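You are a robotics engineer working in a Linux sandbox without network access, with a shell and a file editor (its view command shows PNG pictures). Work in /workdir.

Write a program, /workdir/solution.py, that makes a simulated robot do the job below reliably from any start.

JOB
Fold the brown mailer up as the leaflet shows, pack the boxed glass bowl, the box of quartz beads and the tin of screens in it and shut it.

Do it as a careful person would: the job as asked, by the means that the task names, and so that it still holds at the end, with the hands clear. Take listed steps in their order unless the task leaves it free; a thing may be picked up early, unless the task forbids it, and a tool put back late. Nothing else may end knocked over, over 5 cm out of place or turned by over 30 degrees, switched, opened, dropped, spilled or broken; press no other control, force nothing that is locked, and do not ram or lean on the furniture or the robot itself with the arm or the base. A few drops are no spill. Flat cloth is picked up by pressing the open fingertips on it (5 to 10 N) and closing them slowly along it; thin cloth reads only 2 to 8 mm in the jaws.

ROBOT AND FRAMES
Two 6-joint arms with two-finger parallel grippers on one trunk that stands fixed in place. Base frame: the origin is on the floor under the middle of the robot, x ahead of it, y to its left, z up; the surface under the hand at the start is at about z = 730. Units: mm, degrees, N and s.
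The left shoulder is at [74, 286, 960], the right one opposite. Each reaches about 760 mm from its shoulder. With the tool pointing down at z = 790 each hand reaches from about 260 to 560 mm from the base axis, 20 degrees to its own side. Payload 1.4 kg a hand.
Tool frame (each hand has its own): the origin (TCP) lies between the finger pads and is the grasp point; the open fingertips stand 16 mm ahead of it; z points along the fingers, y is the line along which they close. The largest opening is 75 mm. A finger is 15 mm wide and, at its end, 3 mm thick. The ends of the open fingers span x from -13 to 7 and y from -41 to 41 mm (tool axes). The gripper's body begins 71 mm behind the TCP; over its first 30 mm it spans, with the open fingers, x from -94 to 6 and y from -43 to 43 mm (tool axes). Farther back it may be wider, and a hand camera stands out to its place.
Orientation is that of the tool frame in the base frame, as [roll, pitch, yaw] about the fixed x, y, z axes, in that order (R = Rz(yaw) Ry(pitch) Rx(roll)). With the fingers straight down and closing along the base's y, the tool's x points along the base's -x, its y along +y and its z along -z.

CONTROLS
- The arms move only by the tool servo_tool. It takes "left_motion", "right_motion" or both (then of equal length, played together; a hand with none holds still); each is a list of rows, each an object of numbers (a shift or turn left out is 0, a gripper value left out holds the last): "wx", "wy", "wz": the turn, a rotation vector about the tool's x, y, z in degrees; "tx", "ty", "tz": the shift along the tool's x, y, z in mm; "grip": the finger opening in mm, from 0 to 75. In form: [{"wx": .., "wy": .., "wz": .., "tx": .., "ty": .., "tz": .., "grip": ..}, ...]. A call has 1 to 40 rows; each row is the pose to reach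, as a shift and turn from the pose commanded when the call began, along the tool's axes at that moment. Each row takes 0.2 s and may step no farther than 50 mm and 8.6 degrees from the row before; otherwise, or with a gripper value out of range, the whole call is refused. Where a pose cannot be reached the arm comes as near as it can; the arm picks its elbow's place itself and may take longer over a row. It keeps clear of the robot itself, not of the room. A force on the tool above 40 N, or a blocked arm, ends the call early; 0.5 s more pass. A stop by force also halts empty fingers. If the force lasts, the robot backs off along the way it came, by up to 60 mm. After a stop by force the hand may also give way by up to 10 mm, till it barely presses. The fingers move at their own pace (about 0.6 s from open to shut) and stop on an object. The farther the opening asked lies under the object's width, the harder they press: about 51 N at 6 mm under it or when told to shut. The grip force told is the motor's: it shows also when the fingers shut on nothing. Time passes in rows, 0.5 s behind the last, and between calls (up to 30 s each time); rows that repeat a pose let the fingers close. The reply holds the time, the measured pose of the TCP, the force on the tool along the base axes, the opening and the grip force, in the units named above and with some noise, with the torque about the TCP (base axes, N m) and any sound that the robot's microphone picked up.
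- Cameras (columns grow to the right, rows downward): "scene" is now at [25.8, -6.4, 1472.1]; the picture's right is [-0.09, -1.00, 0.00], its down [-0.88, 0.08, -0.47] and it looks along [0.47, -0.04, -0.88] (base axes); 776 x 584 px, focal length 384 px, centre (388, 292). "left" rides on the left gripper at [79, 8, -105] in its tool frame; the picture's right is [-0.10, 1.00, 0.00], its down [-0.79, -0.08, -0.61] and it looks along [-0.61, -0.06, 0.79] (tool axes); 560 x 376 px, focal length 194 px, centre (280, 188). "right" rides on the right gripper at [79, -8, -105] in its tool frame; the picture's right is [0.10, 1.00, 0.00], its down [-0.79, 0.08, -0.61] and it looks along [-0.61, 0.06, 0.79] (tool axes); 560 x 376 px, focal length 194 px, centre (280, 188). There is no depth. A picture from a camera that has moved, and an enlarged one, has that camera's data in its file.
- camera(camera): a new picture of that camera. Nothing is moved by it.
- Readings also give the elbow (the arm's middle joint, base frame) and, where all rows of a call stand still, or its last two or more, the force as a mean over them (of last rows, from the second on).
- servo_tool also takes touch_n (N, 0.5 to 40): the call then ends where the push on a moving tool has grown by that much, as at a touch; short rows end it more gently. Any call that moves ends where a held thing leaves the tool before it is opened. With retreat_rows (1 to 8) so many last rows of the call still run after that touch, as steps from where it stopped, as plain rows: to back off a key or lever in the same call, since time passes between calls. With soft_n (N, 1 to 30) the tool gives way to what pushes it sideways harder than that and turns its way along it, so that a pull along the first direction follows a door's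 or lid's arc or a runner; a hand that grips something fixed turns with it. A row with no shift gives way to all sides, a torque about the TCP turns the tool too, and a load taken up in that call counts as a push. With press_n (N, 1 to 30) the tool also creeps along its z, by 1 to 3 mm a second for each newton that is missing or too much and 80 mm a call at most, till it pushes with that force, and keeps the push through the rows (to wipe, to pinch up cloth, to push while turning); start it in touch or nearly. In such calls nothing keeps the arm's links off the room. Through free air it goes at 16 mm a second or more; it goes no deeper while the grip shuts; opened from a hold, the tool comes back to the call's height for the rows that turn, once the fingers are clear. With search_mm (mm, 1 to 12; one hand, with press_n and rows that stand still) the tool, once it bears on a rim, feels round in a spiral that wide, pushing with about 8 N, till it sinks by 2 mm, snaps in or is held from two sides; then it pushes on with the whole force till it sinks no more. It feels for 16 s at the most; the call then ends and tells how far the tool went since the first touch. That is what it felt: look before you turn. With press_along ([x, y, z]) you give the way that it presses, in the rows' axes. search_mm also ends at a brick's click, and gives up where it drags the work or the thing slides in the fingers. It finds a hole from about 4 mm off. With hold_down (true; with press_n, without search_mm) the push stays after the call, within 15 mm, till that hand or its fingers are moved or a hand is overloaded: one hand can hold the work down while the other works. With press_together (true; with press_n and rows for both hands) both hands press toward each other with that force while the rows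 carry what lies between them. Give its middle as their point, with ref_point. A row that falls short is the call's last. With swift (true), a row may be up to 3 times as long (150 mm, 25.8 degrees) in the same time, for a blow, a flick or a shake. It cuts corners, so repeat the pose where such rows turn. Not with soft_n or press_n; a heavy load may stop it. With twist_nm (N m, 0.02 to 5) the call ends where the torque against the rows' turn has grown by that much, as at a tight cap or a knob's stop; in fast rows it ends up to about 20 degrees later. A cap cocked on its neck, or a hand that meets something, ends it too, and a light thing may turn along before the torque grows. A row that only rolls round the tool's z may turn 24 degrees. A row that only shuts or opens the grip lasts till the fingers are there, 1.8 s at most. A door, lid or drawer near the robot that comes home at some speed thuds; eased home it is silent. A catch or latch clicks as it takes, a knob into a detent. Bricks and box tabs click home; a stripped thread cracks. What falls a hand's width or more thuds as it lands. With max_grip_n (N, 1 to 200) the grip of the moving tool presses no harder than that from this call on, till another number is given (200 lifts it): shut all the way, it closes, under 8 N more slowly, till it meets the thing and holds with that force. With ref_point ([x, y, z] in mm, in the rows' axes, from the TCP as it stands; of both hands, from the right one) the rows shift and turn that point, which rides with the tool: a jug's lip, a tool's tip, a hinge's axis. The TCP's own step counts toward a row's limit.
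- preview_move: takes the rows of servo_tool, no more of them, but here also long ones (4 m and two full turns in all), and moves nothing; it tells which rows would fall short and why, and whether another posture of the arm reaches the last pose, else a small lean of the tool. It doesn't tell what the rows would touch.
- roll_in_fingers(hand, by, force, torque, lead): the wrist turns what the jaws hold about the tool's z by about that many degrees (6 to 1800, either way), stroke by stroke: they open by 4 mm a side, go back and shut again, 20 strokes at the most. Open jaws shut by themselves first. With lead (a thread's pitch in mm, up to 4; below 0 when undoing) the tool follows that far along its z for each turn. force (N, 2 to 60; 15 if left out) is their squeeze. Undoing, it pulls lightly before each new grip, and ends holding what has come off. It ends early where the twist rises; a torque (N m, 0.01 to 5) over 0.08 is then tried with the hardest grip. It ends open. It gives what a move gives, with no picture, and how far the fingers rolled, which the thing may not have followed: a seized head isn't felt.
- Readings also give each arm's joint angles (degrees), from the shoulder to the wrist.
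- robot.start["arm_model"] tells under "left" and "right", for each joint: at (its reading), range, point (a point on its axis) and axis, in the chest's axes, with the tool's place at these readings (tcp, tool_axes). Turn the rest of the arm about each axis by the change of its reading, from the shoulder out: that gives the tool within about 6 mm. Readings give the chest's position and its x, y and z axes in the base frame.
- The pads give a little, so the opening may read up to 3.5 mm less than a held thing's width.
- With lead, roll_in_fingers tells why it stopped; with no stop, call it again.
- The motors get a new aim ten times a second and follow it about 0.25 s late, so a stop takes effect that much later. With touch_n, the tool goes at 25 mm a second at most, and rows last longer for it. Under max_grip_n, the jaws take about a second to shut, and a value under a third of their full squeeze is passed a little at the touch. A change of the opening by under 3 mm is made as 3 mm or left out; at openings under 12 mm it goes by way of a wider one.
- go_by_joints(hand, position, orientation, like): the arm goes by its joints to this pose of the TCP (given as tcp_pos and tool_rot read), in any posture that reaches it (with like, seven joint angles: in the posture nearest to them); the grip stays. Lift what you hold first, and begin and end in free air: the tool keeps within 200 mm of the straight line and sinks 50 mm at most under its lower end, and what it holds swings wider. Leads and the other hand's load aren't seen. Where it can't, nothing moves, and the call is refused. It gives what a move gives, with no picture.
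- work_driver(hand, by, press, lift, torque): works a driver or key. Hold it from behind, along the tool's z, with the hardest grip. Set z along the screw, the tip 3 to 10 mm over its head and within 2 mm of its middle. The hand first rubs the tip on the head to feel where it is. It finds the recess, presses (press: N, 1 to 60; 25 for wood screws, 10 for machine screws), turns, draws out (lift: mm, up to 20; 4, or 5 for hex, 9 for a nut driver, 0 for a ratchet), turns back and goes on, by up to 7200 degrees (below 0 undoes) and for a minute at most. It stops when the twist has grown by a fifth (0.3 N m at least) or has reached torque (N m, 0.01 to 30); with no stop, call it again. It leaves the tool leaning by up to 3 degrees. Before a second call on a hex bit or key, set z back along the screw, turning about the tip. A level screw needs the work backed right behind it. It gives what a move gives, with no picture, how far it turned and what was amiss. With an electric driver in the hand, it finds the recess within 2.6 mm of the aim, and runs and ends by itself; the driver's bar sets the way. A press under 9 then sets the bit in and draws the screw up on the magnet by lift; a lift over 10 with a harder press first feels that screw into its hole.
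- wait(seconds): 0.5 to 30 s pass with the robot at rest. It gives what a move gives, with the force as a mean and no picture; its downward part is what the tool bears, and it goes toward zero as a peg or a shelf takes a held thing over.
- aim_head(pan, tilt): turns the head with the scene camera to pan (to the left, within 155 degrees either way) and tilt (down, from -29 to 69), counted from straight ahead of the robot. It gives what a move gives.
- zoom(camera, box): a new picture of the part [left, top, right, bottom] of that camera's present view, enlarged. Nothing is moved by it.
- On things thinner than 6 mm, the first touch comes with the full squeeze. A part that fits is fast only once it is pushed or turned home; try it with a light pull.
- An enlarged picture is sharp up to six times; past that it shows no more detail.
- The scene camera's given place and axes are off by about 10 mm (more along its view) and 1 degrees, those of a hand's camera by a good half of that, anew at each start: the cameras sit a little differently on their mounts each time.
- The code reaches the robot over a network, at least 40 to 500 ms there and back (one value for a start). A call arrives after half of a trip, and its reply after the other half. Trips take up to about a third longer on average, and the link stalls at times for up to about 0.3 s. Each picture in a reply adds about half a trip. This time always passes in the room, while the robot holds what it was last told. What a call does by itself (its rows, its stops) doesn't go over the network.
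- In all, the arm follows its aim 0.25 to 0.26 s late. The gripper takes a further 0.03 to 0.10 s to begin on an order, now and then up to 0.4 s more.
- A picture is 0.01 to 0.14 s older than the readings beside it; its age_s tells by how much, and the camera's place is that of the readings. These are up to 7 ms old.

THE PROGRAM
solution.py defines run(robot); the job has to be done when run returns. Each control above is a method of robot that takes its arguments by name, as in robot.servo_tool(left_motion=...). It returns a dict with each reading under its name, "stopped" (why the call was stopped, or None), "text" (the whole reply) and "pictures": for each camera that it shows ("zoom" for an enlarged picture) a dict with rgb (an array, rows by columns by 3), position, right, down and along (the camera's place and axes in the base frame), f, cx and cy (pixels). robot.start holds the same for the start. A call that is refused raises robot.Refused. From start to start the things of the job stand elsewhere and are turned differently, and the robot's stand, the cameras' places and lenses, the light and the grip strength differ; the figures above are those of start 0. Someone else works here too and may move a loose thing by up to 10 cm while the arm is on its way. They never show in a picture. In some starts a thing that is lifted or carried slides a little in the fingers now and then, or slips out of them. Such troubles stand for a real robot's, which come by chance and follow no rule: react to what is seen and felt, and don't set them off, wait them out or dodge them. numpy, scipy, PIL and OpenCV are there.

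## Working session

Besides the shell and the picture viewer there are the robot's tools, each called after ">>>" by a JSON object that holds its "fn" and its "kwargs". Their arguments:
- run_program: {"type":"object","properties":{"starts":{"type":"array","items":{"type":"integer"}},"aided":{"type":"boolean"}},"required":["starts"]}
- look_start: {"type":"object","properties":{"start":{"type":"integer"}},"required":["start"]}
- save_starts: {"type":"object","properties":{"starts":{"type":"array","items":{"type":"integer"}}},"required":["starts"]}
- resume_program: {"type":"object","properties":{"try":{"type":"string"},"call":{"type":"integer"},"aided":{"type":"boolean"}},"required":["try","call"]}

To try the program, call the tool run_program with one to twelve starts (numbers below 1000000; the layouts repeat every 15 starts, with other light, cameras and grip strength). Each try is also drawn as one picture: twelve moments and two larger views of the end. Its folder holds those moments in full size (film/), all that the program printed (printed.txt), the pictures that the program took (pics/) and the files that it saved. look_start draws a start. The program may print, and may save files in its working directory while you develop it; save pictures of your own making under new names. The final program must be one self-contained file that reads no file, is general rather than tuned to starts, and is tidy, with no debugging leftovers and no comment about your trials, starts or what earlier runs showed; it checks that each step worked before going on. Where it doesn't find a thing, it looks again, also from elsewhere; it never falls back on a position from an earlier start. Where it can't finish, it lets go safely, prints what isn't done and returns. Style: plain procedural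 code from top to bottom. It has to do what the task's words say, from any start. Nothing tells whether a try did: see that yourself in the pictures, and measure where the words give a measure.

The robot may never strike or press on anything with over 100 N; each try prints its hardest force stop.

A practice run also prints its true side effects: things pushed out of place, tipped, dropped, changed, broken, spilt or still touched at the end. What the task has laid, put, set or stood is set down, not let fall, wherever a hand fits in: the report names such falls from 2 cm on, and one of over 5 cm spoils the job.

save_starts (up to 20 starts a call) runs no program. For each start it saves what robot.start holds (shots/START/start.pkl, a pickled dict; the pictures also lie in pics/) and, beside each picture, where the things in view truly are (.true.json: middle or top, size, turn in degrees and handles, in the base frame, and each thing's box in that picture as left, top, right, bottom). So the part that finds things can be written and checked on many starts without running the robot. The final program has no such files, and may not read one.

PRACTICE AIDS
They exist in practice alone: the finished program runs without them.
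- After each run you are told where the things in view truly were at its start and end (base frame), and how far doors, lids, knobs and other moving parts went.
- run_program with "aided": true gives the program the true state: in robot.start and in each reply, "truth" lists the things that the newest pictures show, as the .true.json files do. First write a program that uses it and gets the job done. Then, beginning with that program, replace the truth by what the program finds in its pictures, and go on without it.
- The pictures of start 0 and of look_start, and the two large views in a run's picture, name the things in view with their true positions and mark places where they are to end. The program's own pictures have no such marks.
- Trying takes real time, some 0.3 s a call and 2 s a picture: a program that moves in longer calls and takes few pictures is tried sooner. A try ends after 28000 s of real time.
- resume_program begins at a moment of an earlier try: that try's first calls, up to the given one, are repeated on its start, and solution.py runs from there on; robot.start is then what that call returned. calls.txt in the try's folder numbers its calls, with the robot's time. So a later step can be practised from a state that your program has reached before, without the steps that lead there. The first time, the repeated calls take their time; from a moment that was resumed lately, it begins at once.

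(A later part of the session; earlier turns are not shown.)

```bash
cd /workdir; ls dev; wc dev/*.py; cat dev/base.py dev/model.py
```

```text
base.py
calib.py
exp.py
geo0.py
geom.py
kin.py
lib.py
mk.sh
model.py
mont.py
motion.py
t_cal.py
t_cal2.py
t_col.py
t_col2.py
t_col3.py
t_err.py
t_k.py
t_lay.py
t_stiff.py
   90   299  4505 dev/base.py
   41   143  2484 dev/calib.py
   17    63  1223 dev/exp.py
   17    37  1887 dev/geo0.py
   72   297  4681 dev/geom.py
   20    56  1027 dev/kin.py
    1     5    93 dev/lib.py
   81   270  4957 dev/model.py
   11    30   464 dev/mont.py
   64   271  3906 dev/motion.py
   21    62  1311 dev/t_cal.py
   19    63  1238 dev/t_cal2.py
   13    49   674 dev/t_col.py
   21    84  1573 dev/t_col2.py
   24    78  1808 dev/t_col3.py
   44   161  2644 dev/t_err.py
   14    47   755 dev/t_k.py
   21    61  1352 dev/t_lay.py
   10    26   573 dev/t_stiff.py
  601  2102 37155 total
import numpy as np, cv2, pickle, time, os
from scipy.spatial.transform import Rotation as Ro, Slerp
np.set_printoptions(precision=1,suppress=True,linewidth=200)
A=lambda *v: np.array(v,float)
def unit(v): v=np.asarray(v,float); return v/np.linalg.norm(v)
def rot(ax,deg): return Ro.from_rotvec(unit(ax)*np.radians(deg)).as_matrix()
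def rpy(e): return Ro.from_euler('xyz',e,degrees=True).as_matrix()
def to_rpy(R): return Ro.from_matrix(R).as_euler('xyz',degrees=True).tolist()
def frame(z,x):
    z=unit(z); x=unit(np.asarray(x,float)-z*np.dot(x,z)); return np.array([x,np.cross(z,x),z]).T

# ---------------------------------------------------------------- arm model
BASE={'left':A(60,300,960),'right':A(60,-300,960)}
def ik(h,P,R):
    """joint angles q1,q2,q3,q4,q5,q6 and the margin to the nearest limit"""
    W=P-166.3*R[:,2]-44*R[:,0]-BASE[h]
    az=np.arctan2(W[1],W[0]); e=A(np.cos(az),np.sin(az),0); n=A(-e[1],e[0],0)
    z=R[:,2]; f=unit(z-n*(z@n)); up=np.cross(f,n)
    pitch=np.degrees(np.arctan2(-f[2],f@e))
    Q=W-74*f-20*e; r,hh=Q@e,Q[2]; d=np.hypot(r,hh); L1,L2=264,np.hypot(245,60)
    c=(d*d-L1*L1-L2*L2)/(2*L1*L2); b=np.arccos(np.clip(c,-1,1))
    q2=np.degrees(np.arctan2(r,hh)-np.arctan2(L2*np.sin(b),L1+L2*np.cos(b)))
    q3=np.degrees(b+np.arctan2(60,245)); q4=(90+pitch-q2-q3+180)%360-180
    q5=np.degrees(np.arcsin(z@n)); q6=np.degrees(np.arctan2(R[:,0]@np.cross(z,-up),R[:,0]@-up))
    q=A(np.degrees(az),q2,q3,q4,q5,q6)
    m=min(118-q2,q2+88,175-q3,88-abs(q4),88-abs(q5),118-abs(q6),(L1+L2-d)/2)
    return q,m

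S={'cmd':{}, 'r':None, 'robot':None}
HANDS=('left','right')
def read(h): r=S['r']; return A(*r[h+'_tcp_pos']),rpy(r[h+'_tool_rot'])
def call(name,**kw):
    r=getattr(S['robot'],name)(**kw)
    if 'left_tcp_pos' in r: S['r']=r
    return r
def begin(robot):
    S['robot']=robot; S['r']=robot.start
    if 'left_tcp_pos' not in robot.start: call('wait',seconds=0.5)
    for h in HANDS: S['cmd'][h]=read(h)
def jump(h,P,R):
    r=call('go_by_joints',hand=h,position=[float(v) for v in P],orientation=to_rpy(R)); S['cmd'][h]=(A(*P),R); return r
def densify(paths,step,turn):
    n=len(next(iter(paths.values()))); out={h:[] for h in paths}; last={h:S['cmd'][h] for h in paths}
    for i in range(n):
        k=1
        for h in paths:
            P,R=paths[h][i][:2]; k=max(k,np.linalg.norm(P-last[h][0])/step,np.degrees(Ro.from_matrix(last[h][1].T@R).magnitude())/turn)
        k=int(np.ceil(k-1e-6))
        for h in paths:
            P,R=paths[h][i][:2]; g=paths[h][i][2] if len(paths[h][i])>2 else None; P0,R0=last[h]; w=Ro.from_matrix(R0.T@R).as_rotvec()
            out[h]+=[(P0+(P-P0)*j/k,R0@Ro.from_rotvec(w*j/k).as_matrix(),g) for j in range(1,k+1)]; last[h]=(P,R)
    return out
def rows(h,path):
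    P0,R0=S['cmd'][h]; o=[]
    for P,R,g in path:
        d=dict(zip(('tx','ty','tz','wx','wy','wz'),map(float,[*(R0.T@(P-P0)),*Ro.from_matrix(R0.T@R).as_rotvec(degrees=True)])))
        if g is not None: d['grip']=float(g)
        o.append(d)
    return o
def move(paths,step=30,turn=8,**kw):
    d=densify(paths,step,turn); n=len(next(iter(d.values())))
    for i in range(0,n,40):
        r=call('servo_tool',**{h+'_motion':rows(h,d[h][i:i+40]) for h in d},**kw)
        for h in d: S['cmd'][h]=d[h][i:i+40][-1][:2]
        if r['stopped']:
            print('STOP',r['stopped'])
            for h in d: S['cmd'][h]=read(h)
            break
    return r
def zoom_at(P,mm,cam=None,name='scene'):
    cam=cam or S['cam']
    q=np.array([cam['right'],cam['down'],cam['along']])@(np.array(P)-cam['position'])
    u,v=q[:2]/q[2]*cam['f']+[cam['cx'],cam['cy']]; w=mm*cam['f']/q[2]
    return call('zoom',camera=name,box=[u-w,v-w*.752,u+w,v+w*.752])
def extra(r):
    return ' | '.join(l for l in r['text'].split('\n') if not l.startswith(('left_','right_','chest','head','clock','left joints','right joints')))
def angles(r):
    return {t['name'][13:]:t['now'] for t in r.get('truth',[]) if 'now' in t and abs(t['now'])>0.4}
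def box_truth(r):
    for t in r.get('truth',[]):
        if t['name']=='brown mailer': return [int(v) for v in t['centre']],int(t['yaw']),t['tilt']
def say(tag,h):
    r=S['r']; P,R=read(h); Pc,Rc=S['cmd'][h]
    print(tag,h[0],P,'e',P-Pc,'F',A(*r[h+'_ft_force']),extra(r),angles(r),box_truth(r))
LOG=[]
_call=call
def call(name,**kw):
    r=_call(name,**kw)
    LOG.append((name,{k:v for k,v in kw.items()},{k:v for k,v in r.items() if k!='pictures'},dict(S['cmd']))); return r
def dump(): pickle.dump(LOG,open('log.pkl','wb'))

# ---------------------------------------------------------------- the mailer
from scipy.optimize import least_squares
from scipy.ndimage import map_coordinates
TABLE=730.0; MID=1.5
def _mirror(half): return half+[(x,-y) for x,y in half[::-1]]
# name: parent, hinge point, direction from the hinge into the panel, outline
PANELS={'base':(None,None,None,_mirror([(-61.5,98),(61.5,98)])),
 'front':('base',(-61.5,0),(-1,0),_mirror([(-113.5,0),(-116.6,7.4),(-124.3,10.9),(-124.3,95),(-61.5,95)])),
 'back':('base',(61.5,0),(1,0),_mirror([(61.5,95),(124.5,95)])),
 'lid':('back',(124.5,0),(1,0),_mirror([(124.5,87.4),(244,87.4)])),
 'tuck':('lid',(244,0),(1,0),_mirror([(244,82.5),(280.2,82),(289,80.6),(295.1,76.2),(300,69),(301.9,60.4)]))}
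for _s,_n in ((1,'L'),(-1,'R')):
    _f=lambda pts:[(x,_s*y) for x,y in pts]
    _ear=[(122,95),(120.3,127),(106.5,152),(68.5,152),(64.8,148.2),(64.8,95)]
    PANELS.update({'fear'+_n:('front',(0,95*_s),(0,_s),_f([(-x,y) for x,y in _ear])),
     'bear'+_n:('back',(0,95*_s),(0,_s),_f(_ear)),
     'outer'+_n:('base',(0,98*_s),(0,_s),_f([(-62.7,98),(-62.7,161.5),(62.7,161.5),(62.7,98)])),
     'top'+_n:('outer'+_n,(0,161.5*_s),(0,_s),_f([(-58.8,161.5),(-58.5,168.3),(58.5,168.3),(58.8,161.5)])),
     'inner'+_n:('top'+_n,(0,168.3*_s),(0,_s),_f([(-58.5,168.3),(-55.6,228.5),(55.6,228.5),(58.5,168.3)])),
     'wing'+_n:('lid',(0,87.4*_s),(0,_s),_f([(127,87.4),(130.4,100.6),(139.7,113.5),(157.1,128.5),(178.2,140.8),(218.3,140.8),(236.7,87.4)]))})
SLOTS=[[(a*19.7,b*89.4),(a*19.7,b*94),(a*44.8,b*94),(a*44.8,b*89.4)] for a in (1,-1) for b in (1,-1)]
def rigid(R=np.eye(3),t=(0,0,0)): T=np.eye(4); T[:3,:3]=R; T[:3,3]=t; return T
def put(T,p): return np.asarray(p,float)@T[:3,:3].T+T[:3,3]
def box_frame(x,y,yaw): return rigid(rot((0,0,1),yaw),(x,y,TABLE))
def fold(ang):
    T={}
    for n,(par,p,d,_) in PANELS.items():
        if par is None: T[n]=np.eye(4); continue
        R=rot((d[1],-d[0],0),ang.get(n,0)); c=A(*p,MID); T[n]=T[par]@rigid(R,c-R@c)
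    return T
def inside(poly,p): return cv2.pointPolygonTest(np.float32(poly),(float(p[0]),float(p[1])),False)>0
def cut_edges(step=4):
    """points on the cut edges: panel, point, outward normal"""
    out=[]
    for n,poly,sign in [(n,v[3],1) for n,v in PANELS.items()]+[('base',s,-1) for s in SLOTS]:
        for a,b in zip(poly,poly[1:]+poly[:1]):
            a,b=A(*a),A(*b); L=np.linalg.norm(b-a)
            if L<6: continue
            nr=A(b[1]-a[1],a[0]-b[0])/L
            if inside(poly,(a+b)/2+nr*.3)==(sign>0): nr=-nr
            k=max(1,int(L/step))
            for t in (np.arange(k)+.5)/k:
                p=a+(b-a)*t
                if sign<0 or not any(inside(v[3],p+nr*.6) for v in PANELS.values()): out.append((n,p,nr))
    return out
EDGES=cut_edges()
def flat_outline():
    E=[(p,nr) for n,p,nr in EDGES if not any(inside(v[3],p+nr*4.2) for v in PANELS.values())]
    return np.array([[*p,3] for p,_ in E]),np.array([[*nr,0] for _,nr in E])
FLAT=flat_outline()
# ---------------------------------------------------------------- cameras
def cam_pose(pic): return rigid(np.array([pic['right'],pic['down'],pic['along']]).T,pic['position'])
def project(pic,T,P):
    q=(np.asarray(P,float)-T[:3,3])@T[:3,:3]
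    return q[...,:2]/np.maximum(q[...,2:],1)*pic['f']+[pic['cx']-.5,pic['cy']-.5]
def card_image(pic):
    g=cv2.GaussianBlur(pic['rgb'].astype('f4'),(0,0),.8); return g[...,0]-g[...,2],g
def nudge(T,d,about): R=Ro.from_rotvec(np.radians(d[3:6])).as_matrix(); return rigid(R,about-R@about+d[:3])@T
def find_edges(img,uv,nrm,reach):
    """offset along each normal where card gives way to the mat"""
    c,g=img; s=np.arange(-reach-3,reach+3.01,.5); xy=uv[:,None]+s[None,:,None]*nrm[:,None]
    smp=lambda im:map_coordinates(im,[xy[...,1],xy[...,0]],order=1,cval=np.nan)
    v=smp(c); d=np.nan_to_num(v[:,:-2]-v[:,2:]); d[:,:5]=0; d[:,-5:]=0
    i=np.clip(d.argmax(1),5,d.shape[1]-6); k=np.arange(len(i)); a,b,cc=d[k,i-1],d[k,i],d[k,i+1]
    off=s[i+1]+.25*(a-cc)/np.minimum(a-2*b+cc,-1e-3)
    r,gr=smp(g[...,0]),smp(g[...,1]); j=np.minimum(i+8,len(s)-1)
    ok=(b>4)&(b>=a)&(b>=cc)&(gr[k,j]>r[k,j]*1.12)&(r[k,i-5]>gr[k,i-5]*1.03)
    return off,ok
def fit_camera(pic,T,P,N,reaches=(16,10,6,3,3)):
    img=card_image(pic); h,w=img[0].shape; c=P.mean(0)
    for reach in reaches:
        uv=project(pic,T,P); t=project(pic,T,P+np.cross(N,(0,0,1)))-uv; nr=np.c_[t[:,1],-t[:,0]]
        nr/=np.linalg.norm(nr,axis=1)[:,None]+1e-9; nr*=np.sign(((project(pic,T,P+N)-uv)*nr).sum(1))[:,None]
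        off,ok=find_edges(img,uv,nr,reach); ok&=((P-T[:3,3])@T[:3,2]>20)
        if ok.sum()<30: return T,0,9,None
        tg=(uv+off[:,None]*nr)[ok]
        f=lambda d:np.r_[((project(pic,nudge(T,d,c),P[ok])-tg)*nr[ok]).sum(1),d*.01]
        r=least_squares(f,np.zeros(6),loss='cauchy',f_scale=reach/6); T=nudge(T,r.x,c)
    e=r.fun[:-6]; good=np.abs(e)<1
    return T,good.sum(),np.sqrt(np.mean(e[good]**2)),(np.flatnonzero(ok),e,tg,nr[ok],r.jac)
```

```bash
cd /workdir; cat dev/calib.py dev/motion.py dev/geom.py dev/exp.py
```

```text
# ---------------------------------------------------------------- the arms' errors
def joint_axes(h,T):
    R=T[:3,:3]; W=put(T,(-44,0,-166.3)); q,_=ik(h,T[:3,3],R); az,sh=np.radians(q[:2])
    e=A(np.cos(az),np.sin(az),0); n=A(-e[1],e[0],0); Z=A(0,0,1); f=unit(R[:,2]-n*(R[:,2]@n)); S0=BASE[h]+20*e
    return [(Z,BASE[h]),(n,S0),(n,S0+264*(np.sin(sh)*e+np.cos(sh)*Z)),(n,W-74*f),(np.cross(f,n),W),(R[:,2],W)]
def sag(h,T,ax):
    p=[a[1] for a in ax]; W=p[4]
    loads=[(1.47,(p[1]+p[2])/2,1),(0.98,(p[2]+p[3])/2,2),(0.47,(p[3]+W)/2,3),(0.4,W,4),(0.7,put(T,(-36,0,-96)),5)]
    return A(0,.03,.06,.36,1.15,0)*[sum(np.cross(c-o,A(0,0,-9.81e-3*m))@a for m,c,k in loads if k>=j) for j,(a,o) in enumerate(ax)]
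def true_tool(h,T,err,ax=None,sg=None):
    ax=ax or joint_axes(h,T); dq=err[:6]+(sag(h,T,ax) if sg is None else sg)
    for (a,p),d in zip(ax[::-1],dq[::-1]):
        R=cv2.Rodrigues(a*np.radians(d))[0]; T=rigid(R,p-R@p)@T
    return nudge(T,err[6:12],BASE[h])
def mount(pic,T,err): M=np.linalg.inv(T)@cam_pose(pic); return M@nudge(np.eye(4),err[12:18],np.zeros(3))
def true_camera(h,T,pic,err): return true_tool(h,T,err)@mount(pic,T,err)
def read_for(h,T,err):
    C=T
    for _ in range(3): C=T@np.linalg.inv(true_tool(h,C,err))@C
    return C
ERR_SPREAD=A(1,1,1,2,2,3, 4,4,4,.7,1,.7, 4,4,12,1,1,1)
TIP_SEEN=A(5.5,0,16)
def find_tip(pics):
    g=np.max([card_image(p)[0] for p in pics],axis=0)[130:200,255:305]
    g=cv2.resize(g,None,fx=8,fy=8,interpolation=cv2.INTER_CUBIC)
    dark=g<(np.median(g[:80])+np.percentile(g[-120:,170:230],50))/2
    _,lab=cv2.connectedComponents(dark.astype('u1')); blob=lab==np.bincount(lab[-1][lab[-1]>0]).argmax()
    top=np.flatnonzero(blob.any(1))[0]; col=np.nonzero(blob[top+8:top+32])[1].mean()
    return A(255+(col+.5)/8-.5,130+top/8-.5)
def fit_errors(h,views,tip,pic):
    """views: (read tool pose, picture, camera pose found in the picture)"""
    pre=[(T,joint_axes(h,T)) for T,_,_ in views]; pre=[(T,ax,sag(h,T,ax)) for T,ax in pre]
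    def res(err):
        o=[err/ERR_SPREAD*.6]
        for (T,ax,sg),(_,p,C) in zip(pre,views):
            M=mount(p,T,err); G=true_tool(h,T,err,ax,sg); D=C@np.linalg.inv(G@M); tp=put(G,(0,0,16))
            o+=[put(D,tp)-tp,5*np.degrees(cv2.Rodrigues(D[:3,:3])[0].ravel())]
        if tip is not None: o.append((project(pic,M,TIP_SEEN)-tip)*[2,1.5])
        return np.concatenate(o)
    r=least_squares(res,np.zeros(18),loss='soft_l1'); return r.x,r.fun[18:18+6*len(views)].reshape(-1,6)

# ---------------------------------------------------------------- true poses
def sind(a): return np.sin(np.radians(a))
def cosd(a): return np.cos(np.radians(a))
def read_T(h): P,R=read(h); return rigid(R,P)
def now(h): return true_tool(h,read_T(h),S['err'][h])
def here(h): return np.linalg.inv(S['B'])@now(h)
def tool(p,z,x,off=(0,0,16)):
    R=frame(z,x); return rigid(R,A(*p)-R@A(*off))
def pose(p,z,x,w=0,out=None,F=None,deep=0):
    """fingertip at p (with `out`: the inner face of the finger on that side); F is the push it gives"""
    off=A(0,0 if out is None else np.sign(frame(z,x)[:,1]@A(*out))*w/2,16-deep)
    return tool(p,z,x,off),w,off,F
GIVE=np.degrees(1/A(270,300,300,18,14.4,10.8))+A(0,.03,.06,.36,1.15,0)
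def cmd_of(h,T,off=None,F=None):
    C=read_for(h,S['B']@T,S['err'][h])
    if F is not None:
        ax=joint_axes(h,C); tp=put(C,off); F=S['B'][:3,:3]@A(*F)
        for (a,p),g in zip(ax[::-1],GIVE[::-1]):
            R=cv2.Rodrigues(a*np.radians(g*(a@np.cross(tp-p,F))/1000))[0]; C=rigid(R,p-R@p)@C
    return C[:3,3],C[:3,:3]
def go(left=None,right=None,**kw):
    paths={}
    for h,L in (('left',left),('right',right)):
        if L is None: continue
        L=L if isinstance(L,list) else [L]
        paths[h]=[(*cmd_of(h,T,off,F),w) for T,w,off,F in L]; S['off',h]=L[-1][2]
    r=move(paths,**kw)
    for h in paths:
        for k in r:
            if k.startswith(h+' hand out of reach'): print('SHORT',h,r[k]); S['cmd'][h]=read(h)
    return r
def do(h,L,**kw): return go(**{h:L},**kw)
def fk(h,q):
    az,q2,q3,q4,q5,q6=q; e=A(cosd(az),sind(az),0); n=A(-e[1],e[0],0); Z=A(0,0,1); d=lambda a:sind(a)*e+cosd(a)*Z
    f=d(q2+q3+q4); W=BASE[h]+20*e+264*d(q2)+np.hypot(245,60)*d(q2+q3-np.degrees(np.arctan2(60,245)))+74*f
    up=np.cross(f,n); z=cosd(q5)*f+sind(q5)*n; x=-cosd(q6)*up-sind(q6)*np.cross(z,up); R=np.array([x,np.cross(z,x),z]).T
    return W+166.3*z+44*x,R
def swing(h,P,R,w=None):
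    """by the joints, in rows"""
    a,b=ik(h,*S['cmd'][h])[0],ik(h,P,R)[0]; n=int(np.abs(b-a).max()/6)+2
    return move({h:[(*fk(h,a+(b-a)*t),w) for t in np.linspace(0,1,n)[1:]]},step=45)
def hop(h,p): return swing(h,*cmd_of(h,p[0]),p[1])
PARK={'left':(A(230,540,1000),rpy([180,0,-130])),'right':(A(230,-540,1000),rpy([180,0,130]))}
def park(h): swing(h,*PARK[h])
def shift(h,d,w=None):
    P,R=read(h); return move({h:[(P+S['B'][:3,:3]@A(*d),R,w)]})
def tip(h): return put(here(h),S['off',h])
SHORT={'left':'L','right':'R','front':'f','back':'b','wall':'','ear':'e','outer':'o','inner':'i','top':'t','lid':'lid','wing':'w','tuck':'tuck','flap':''}
def tell(tag,h):
    r=S['r']; a={''.join(SHORT.get(w,w) for w in k.split()):v for k,v in angles(r).items() if abs(v)>1}
    last=S.setdefault('told',{}); ch={k:v for k,v in a.items() if abs(v-last.get(k,0))>.9}; last.update(ch)
    b=box_truth(r); bb='' if b==S.get('toldb') or not b else f'box{b[0]},{b[1]+90},{b[2]}'; S['toldb']=b or S.get('toldb')
    print(tag,h[0],tip(h).round(),'F',(S['B'][:3,:3].T@A(*r[h+'_ft_force'])).round(),*[f'{k}={v:.0f}' for k,v in ch.items()],bb,extra(r)[:150])
def truth_frame():
    t={t['name']:t for t in S['r']['truth']}
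    if 'brown mailer' not in t: return S['B']
    m=t['brown mailer']; pts=[((0,0),m['centre'])]+[(p,t['brown mailer '+n]['pivot']) for n,p in (('front wall',(-61.5,0)),('back wall',(61.5,0)),('left outer wall',(0,98)),('right outer wall',(0,-98))) if 'brown mailer '+n in t]
    f=lambda v:np.r_[np.ravel([put(box_frame(*v),(*p,0))[:2]-q[:2] for p,q in pts]),(v[2]-m['yaw']-90+180)%360-180]
    return box_frame(*least_squares(f,[*m['centre'][:2],m['yaw']+90]).x)
def ang(n): return angles(S['r']).get(n,0)
def setup(robot,s=0,B=(441,68,7)):
    begin(robot); S['err']=pickle.load(open(f'/workdir/runs/009_start{s}/err.pkl','rb')); S['B']=box_frame(*B); S['B']=truth_frame()
    S['cam']=pickle.load(open(f'/workdir/shots/{s}/start.pkl','rb'))['pictures']['scene']
# offline geometry checks (not part of the solution)
from scipy.spatial.distance import cdist
import functools
@functools.lru_cache(None)
def hand_balls(w,side):
    o=[]
    for z in (14,10,6,1,-4,-10,-17,-25,-33,-42,-52,-62):
        t=np.interp(z,[-71,-60,-12,16],[27,27,7,2.6]); r=min(t/2,7); x0=np.interp(z,[-71,-55,-40,16],[-94,-94,-55,-6])
        for x in np.linspace(x0+r,7-r,int((7-x0)/max(r*1.6,4))+2):
            for s in (1,-1):
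                for y in {w/2+r,w/2+t-r}: o.append((x,s*y,z,r))
    for x in np.linspace(-86,-2,7):
        for y in np.linspace(-35,35,6): o.append((x,y,-79,9))
    o+=[(-44,0,z,31) for z in (-110,-130,-150)]+[(-88,0,-93,9)]+[(x,0,-122,6) for x in range(-10,80,10)]
    o+=[(83+a,8*side+b,-115,14) for a in (-7,7) for b in (-9,9)]
    return np.array(o)
def arm_balls(h,T,w):
    b=hand_balls(round(w),1 if h=='left' else -1); R=T[:3,:3]; q,_=ik(h,T[:3,3],R); az,sh=np.radians(q[:2]); e=A(np.cos(az),np.sin(az),0); n=A(-e[1],e[0],0)
    f=unit(R[:,2]-n*(R[:,2]@n)); u=np.cross(f,n); W=put(T,(-44,0,-166.3)); J=W-74*f; E=BASE[h]+20*e+264*(np.sin(sh)*e+np.cos(sh)*A(0,0,1))
    ex=[(*(J+f*(-27+102*t)+u*(10+61*t)),32) for t in np.linspace(0,1,5)]+[(*(J+52*f),41)]+[(*(J+(E-J)*t),30) for t in np.linspace(0,1,9)]
    return np.r_[np.c_[put(T,b[:,:3]),b[:,3]],ex]
def arm_gap(TL,wl,TR,wr):
    a,b=arm_balls('left',TL,wl),arm_balls('right',TR,wr); return (cdist(a[:,:3],b[:,:3])-a[:,3:]-b[:,3]).min()
def poly_dist(poly,p):
    a=np.array(poly,float); b=np.roll(a,-1,0); d=b-a; t=np.clip(((p[:,None]-a)*d).sum(-1)/((d*d).sum(-1)+1e-9),0,1)
    D=np.linalg.norm(p[:,None]-a-t[...,None]*d,axis=-1).min(1)
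    y=p[:,1:2]; cr=((a[:,1]>y)!=(b[:,1]>y))&(p[:,:1]<a[:,0]+d[:,0]*(y-a[:,1])/np.where(d[:,1]==0,1e-9,d[:,1]))
    return np.where(cr.sum(1)%2,0,D)
def card_gaps(h,B,T,w,ang,skip_tip=0):
    b=arm_balls(h,B@T,w); P=put(np.linalg.inv(B),b[:,:3]); k=np.linalg.norm(P-put(T,(0,0,16)),axis=1)>skip_tip; P,r=P[k],b[k,3]; o={'table':(P[:,2]-r).min()}
    for n,F in fold(ang).items():
        q=put(np.linalg.inv(F),P); o[n]=(np.hypot(poly_dist(PANELS[n][3],q[:,:2]),np.maximum(abs(q[:,2]-1.5)-1.5,0))-r).min()
    return o
def check(tag,B,ang,near=8,**hands):
    s=tag
    for h,(T,w,*_) in hands.items():
        G=B@T; q,m=ik(h,G[:3,3],G[:3,:3]); g=card_gaps(h,B,T,w,ang)
        s+=f' | {h[0]} m{m:.0f} q{q[3]:.0f},{q[4]:.0f},{q[5]:.0f} '+' '.join(f'{k}{v:.0f}' for k,v in g.items() if v<near)
    if len(hands)==2: s+=f" | gap {arm_gap(B@hands['left'][0],hands['left'][1],B@hands['right'][0],hands['right'][1]):.0f}"
    print(s)
def draw(B,ang,views=((0,-1,.0),(-1,0,0),(0,0,1),(-.6,-.5,.6)),**hands):
    tiles=[]
    for v in views:
        v=unit(v); r=unit(np.cross((0,0,1),v)) if abs(v[2])<.99 else A(0,-1,0); u=np.cross(v,r); im=np.full((330,380,3),255,'u1'); it=[]
        px=lambda P:np.int32(np.c_[190+(P-A(0,0,90))@r*.65,175-(P-A(0,0,90))@u*.65])
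        for h,(T,w,*_) in hands.items():
            b=arm_balls(h,B@T,w); P=put(np.linalg.inv(B),b[:,:3])
            for p,rr in zip(P,b[:,3]): it.append((p@v,'c',px(p[None])[0],rr,(200,80,80) if h=='left' else (80,80,200)))
        for n,F in fold(ang).items(): P=put(F,[(*p,1.5) for p in PANELS[n][3]]); it.append((1e3,'p',px(P),0,0))
        for d,k,p,rr,c in sorted(it,key=lambda t:t[0]):
            if k=='c': cv2.circle(im,tuple(map(int,p)),max(1,int(rr*.65)),c,-1); cv2.circle(im,tuple(map(int,p)),max(1,int(rr*.65)),tuple(x*.7 for x in c),1)
            else: cv2.polylines(im,[p],True,(0,130,0),1)
        tiles.append(im)
    return np.hstack(tiles)
def show(*ims): cv2.imwrite('/tmp/a.png',np.vstack(ims)[...,::-1])

def sweep(tag,Bs,frames,near=6):
    """frames: list of (angles, {hand: pose}); prints the worst margins over frames and box poses"""
    o={}
    def low(k,v,where):
        if k not in o or v<o[k][0]: o[k]=(v,where)
    for j,b in enumerate(Bs):
        B=box_frame(*b)
        for i,(a,hands) in enumerate(frames):
            for h,(T,w,*_) in hands.items():
                G=B@T; q,m=ik(h,G[:3,3],G[:3,:3]); k='q4' if abs(88-abs(q[3])-m)<.01 else 'q5' if abs(88-abs(q[4])-m)<.01 else 'q6' if abs(118-abs(q[5])-m)<.01 else 'reach'
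                low(h[0]+':'+k,m-10,(j,i)); bl=arm_balls(h,G,w)
                low(h[0]+':body',(np.hypot(np.maximum(bl[:,0]-150,0),np.maximum(bl[:,2]-893,0))-bl[:,3]).min()-15,(j,i))
                if j==0:
                    for n,v in card_gaps(h,B,T,w,a,14).items(): low(h[0]+':'+n,v,(j,i))
            if len(hands)==2: low('gap',arm_gap(B@hands['left'][0],hands['left'][1],B@hands['right'][0],hands['right'][1])-12,(j,i))
    print(tag,*[f'{k}={v:.0f}@{w[0]},{w[1]}' for k,(v,w) in o.items() if v<near])
def run(robot):
    setup(robot)
    H=lambda z,F=None:pose((-22,-30,z),(-.15,-.8,-1),(-1,.35,0),F=F)
    hop('left',H(70)); go(left=[H(12),H(3)]); go(left=H(3,(0,0,-20)),step=5); tell('hold','left')
    hop('right',pose((-150,-90,60),(0,0,-1),(0,-1,0)))
    for N in (8,12,16):
      for lean,yaw,w,out,turn in ((.1,0,60,-1,0),(0,0,0,None,0),(.1,-.5,60,-1,0))*2:
        W=lambda x,z,F=None,t=0:pose((x,-70,z),(lean-turn*np.radians(t),0,-1),(yaw,-1,0),w,out and (out,0,0),F)
        S['B']=truth_frame(); o=[]; a0=ang('front wall'); x0=-124.3-(0 if out==-1 else 2.5)-abs(yaw)*6
        go(right=[W(x0-5,25),W(x0-5,8),W(x0-5,0,(0,0,-5))]); go(right=W(x0,0,(N,0,-4)),step=5); best=0; p0=tip('right')
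        for t in np.arange(2,18,2):
            go(right=W(x0+63*(1-cosd(t)),62*sind(t),(N,0,t*.2),t),step=1.5); p=tip('right'); a=ang('front wall')
            if a<best-1 or (t>7 and a<1.5): break
            best=a; o.append(f'{a:.0f}:{p[2]-63*sind(a):.1f}')
            if best>9.5: o.append('OK'); break
        go(right=W(-135,best+3)); go(right=W(-135,28)); print(N,lean,yaw,w,'from',a0,p0[::2],*o,box_truth(S['r'])[0][:2])
        if ang('front wall')>.5: go(right=[W(-112,20),W(-112,3,(0,0,-4)),W(-112,20)],step=8)
```

View /workdir/start0/pics/000_scene.png

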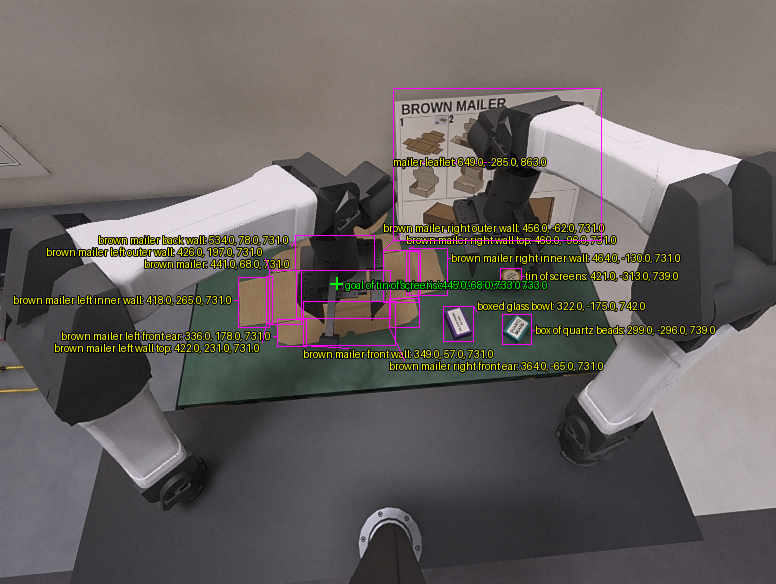

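```bash
cd /workdir; ls runs | head -50; ls runs/001_start0/pics runs/002_start0/pics runs/031_start0 2>/dev/null | head -60; cat dev/lib.py dev/mk.sh dev/mont.py
```

```text
002_start9
003_start9
004_start9
005_start0
006_start0
007_start0
008_start0
009_start0
009_start8
010_start0
011_start0
012_start0
013_start0
014_start0
015_start0
016_start0
017_start0
018_start0
019_start9
020_start0
021_start0
022_start0
023_start0
024_start0
025_start0
026_start0
027_start0
028_start0
029_start0
030_start0
031_start0
runs/031_start0:
calls.txt
film
film.png
pics
printed.txt
solution.py
for f in ('base','model','calib','motion','geom'): exec(open(f'/workdir/dev/{f}.py').read())
cd /workdir; cat dev/base.py dev/model.py dev/calib.py dev/motion.py dev/exp.py > solution.py
import sys,glob
from PIL import Image, ImageDraw
# mont.py cols width files...
cols=int(sys.argv[1]); w=int(sys.argv[2]); fs=sys.argv[3:]
h=int(w*584/776)
W=Image.new('RGB',(cols*w,((len(fs)+cols-1)//cols)*h))
for i,f in enumerate(fs):
    im=Image.open(f).convert('RGB'); im.thumbnail((w,h),Image.LANCZOS) if im.size[0]>w else None
    ImageDraw.Draw(im).text((3,3),f.split('/')[-1],fill=(255,255,0))
    W.paste(im,((i%cols)*w,(i//cols)*h))
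W.save('/tmp/a.png')
```

```bash
cd /workdir; ls runs/00[2-8]*/pics | head -80
```

```text
runs/002_start9/pics:
000_left.json
000_left.png
000_right.json
000_right.png
000_scene.json
000_scene.png
001_zoom.json
001_zoom.png
002_zoom.json
002_zoom.png
003_zoom.json
003_zoom.png
004_zoom.json
004_zoom.png
005_zoom.json
005_zoom.png
007_scene.json
007_scene.png
008_zoom.json
008_zoom.png

runs/003_start9/pics:
000_left.json
000_left.png
000_right.json
000_right.png
000_scene.json
000_scene.png
004_zoom.json
004_zoom.png
005_zoom.json
005_zoom.png
007_zoom.json
007_zoom.png
008_zoom.json
008_zoom.png
009_left.json
009_left.png

runs/004_start9/pics:
000_left.json
000_left.png
000_right.json
000_right.png
000_scene.json
000_scene.png
003_zoom.json
003_zoom.png
004_zoom.json
004_zoom.png
006_zoom.json
006_zoom.png
007_zoom.json
007_zoom.png
009_left.json
009_left.png

runs/005_start0/pics:
000_left.json
000_left.png
000_right.json
000_right.png
000_scene.json
000_scene.png
020_left.json
020_left.png
026_left.json
026_left.png
032_left.json
032_left.png
033_zoom.json
033_zoom.png

runs/006_start0/pics:
000_left.json
000_left.png
000_right.json
000_right.png
000_scene.json
```

```bash
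cd /workdir; python3 dev/mont.py 2 776 runs/003_start9/pics/00[4578]_zoom.png
```

```text
(no output)
```

View /tmp/a.png

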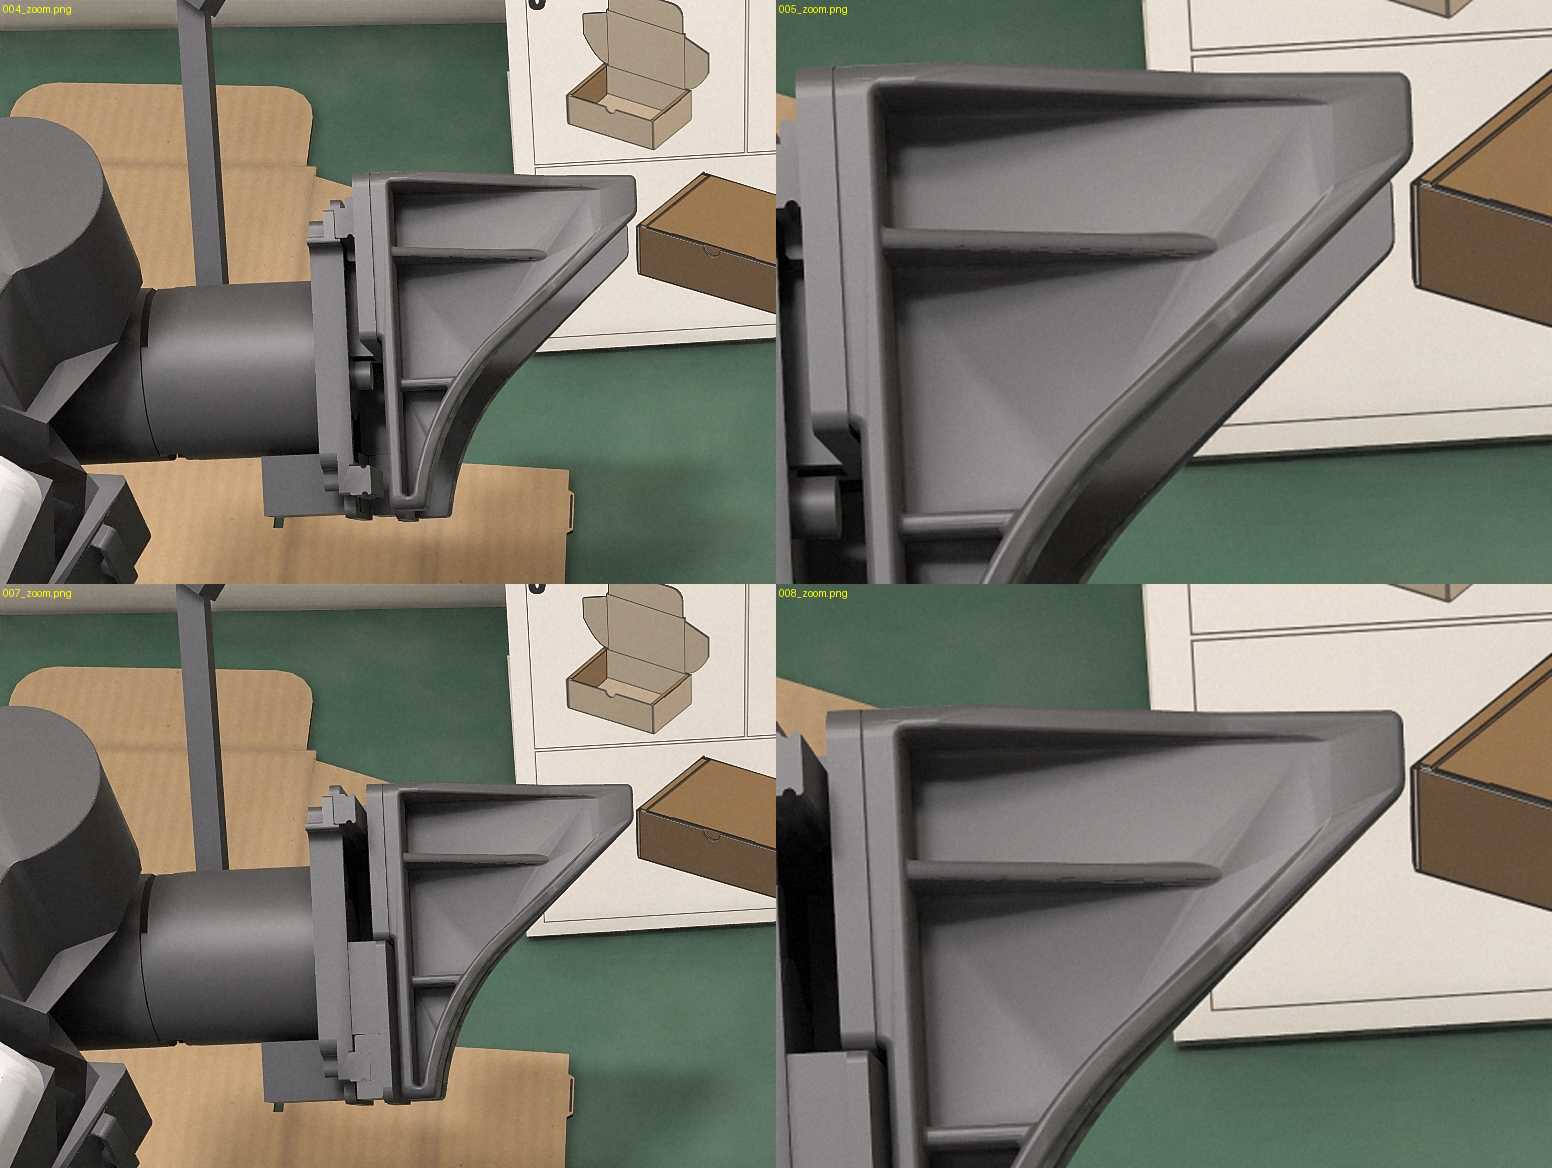

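```bash
cd /workdir; python3 dev/mont.py 3 520 runs/002_start9/pics/00[1-5]_zoom.png runs/002_start9/pics/008_zoom.png
```

```text
(no output)
```

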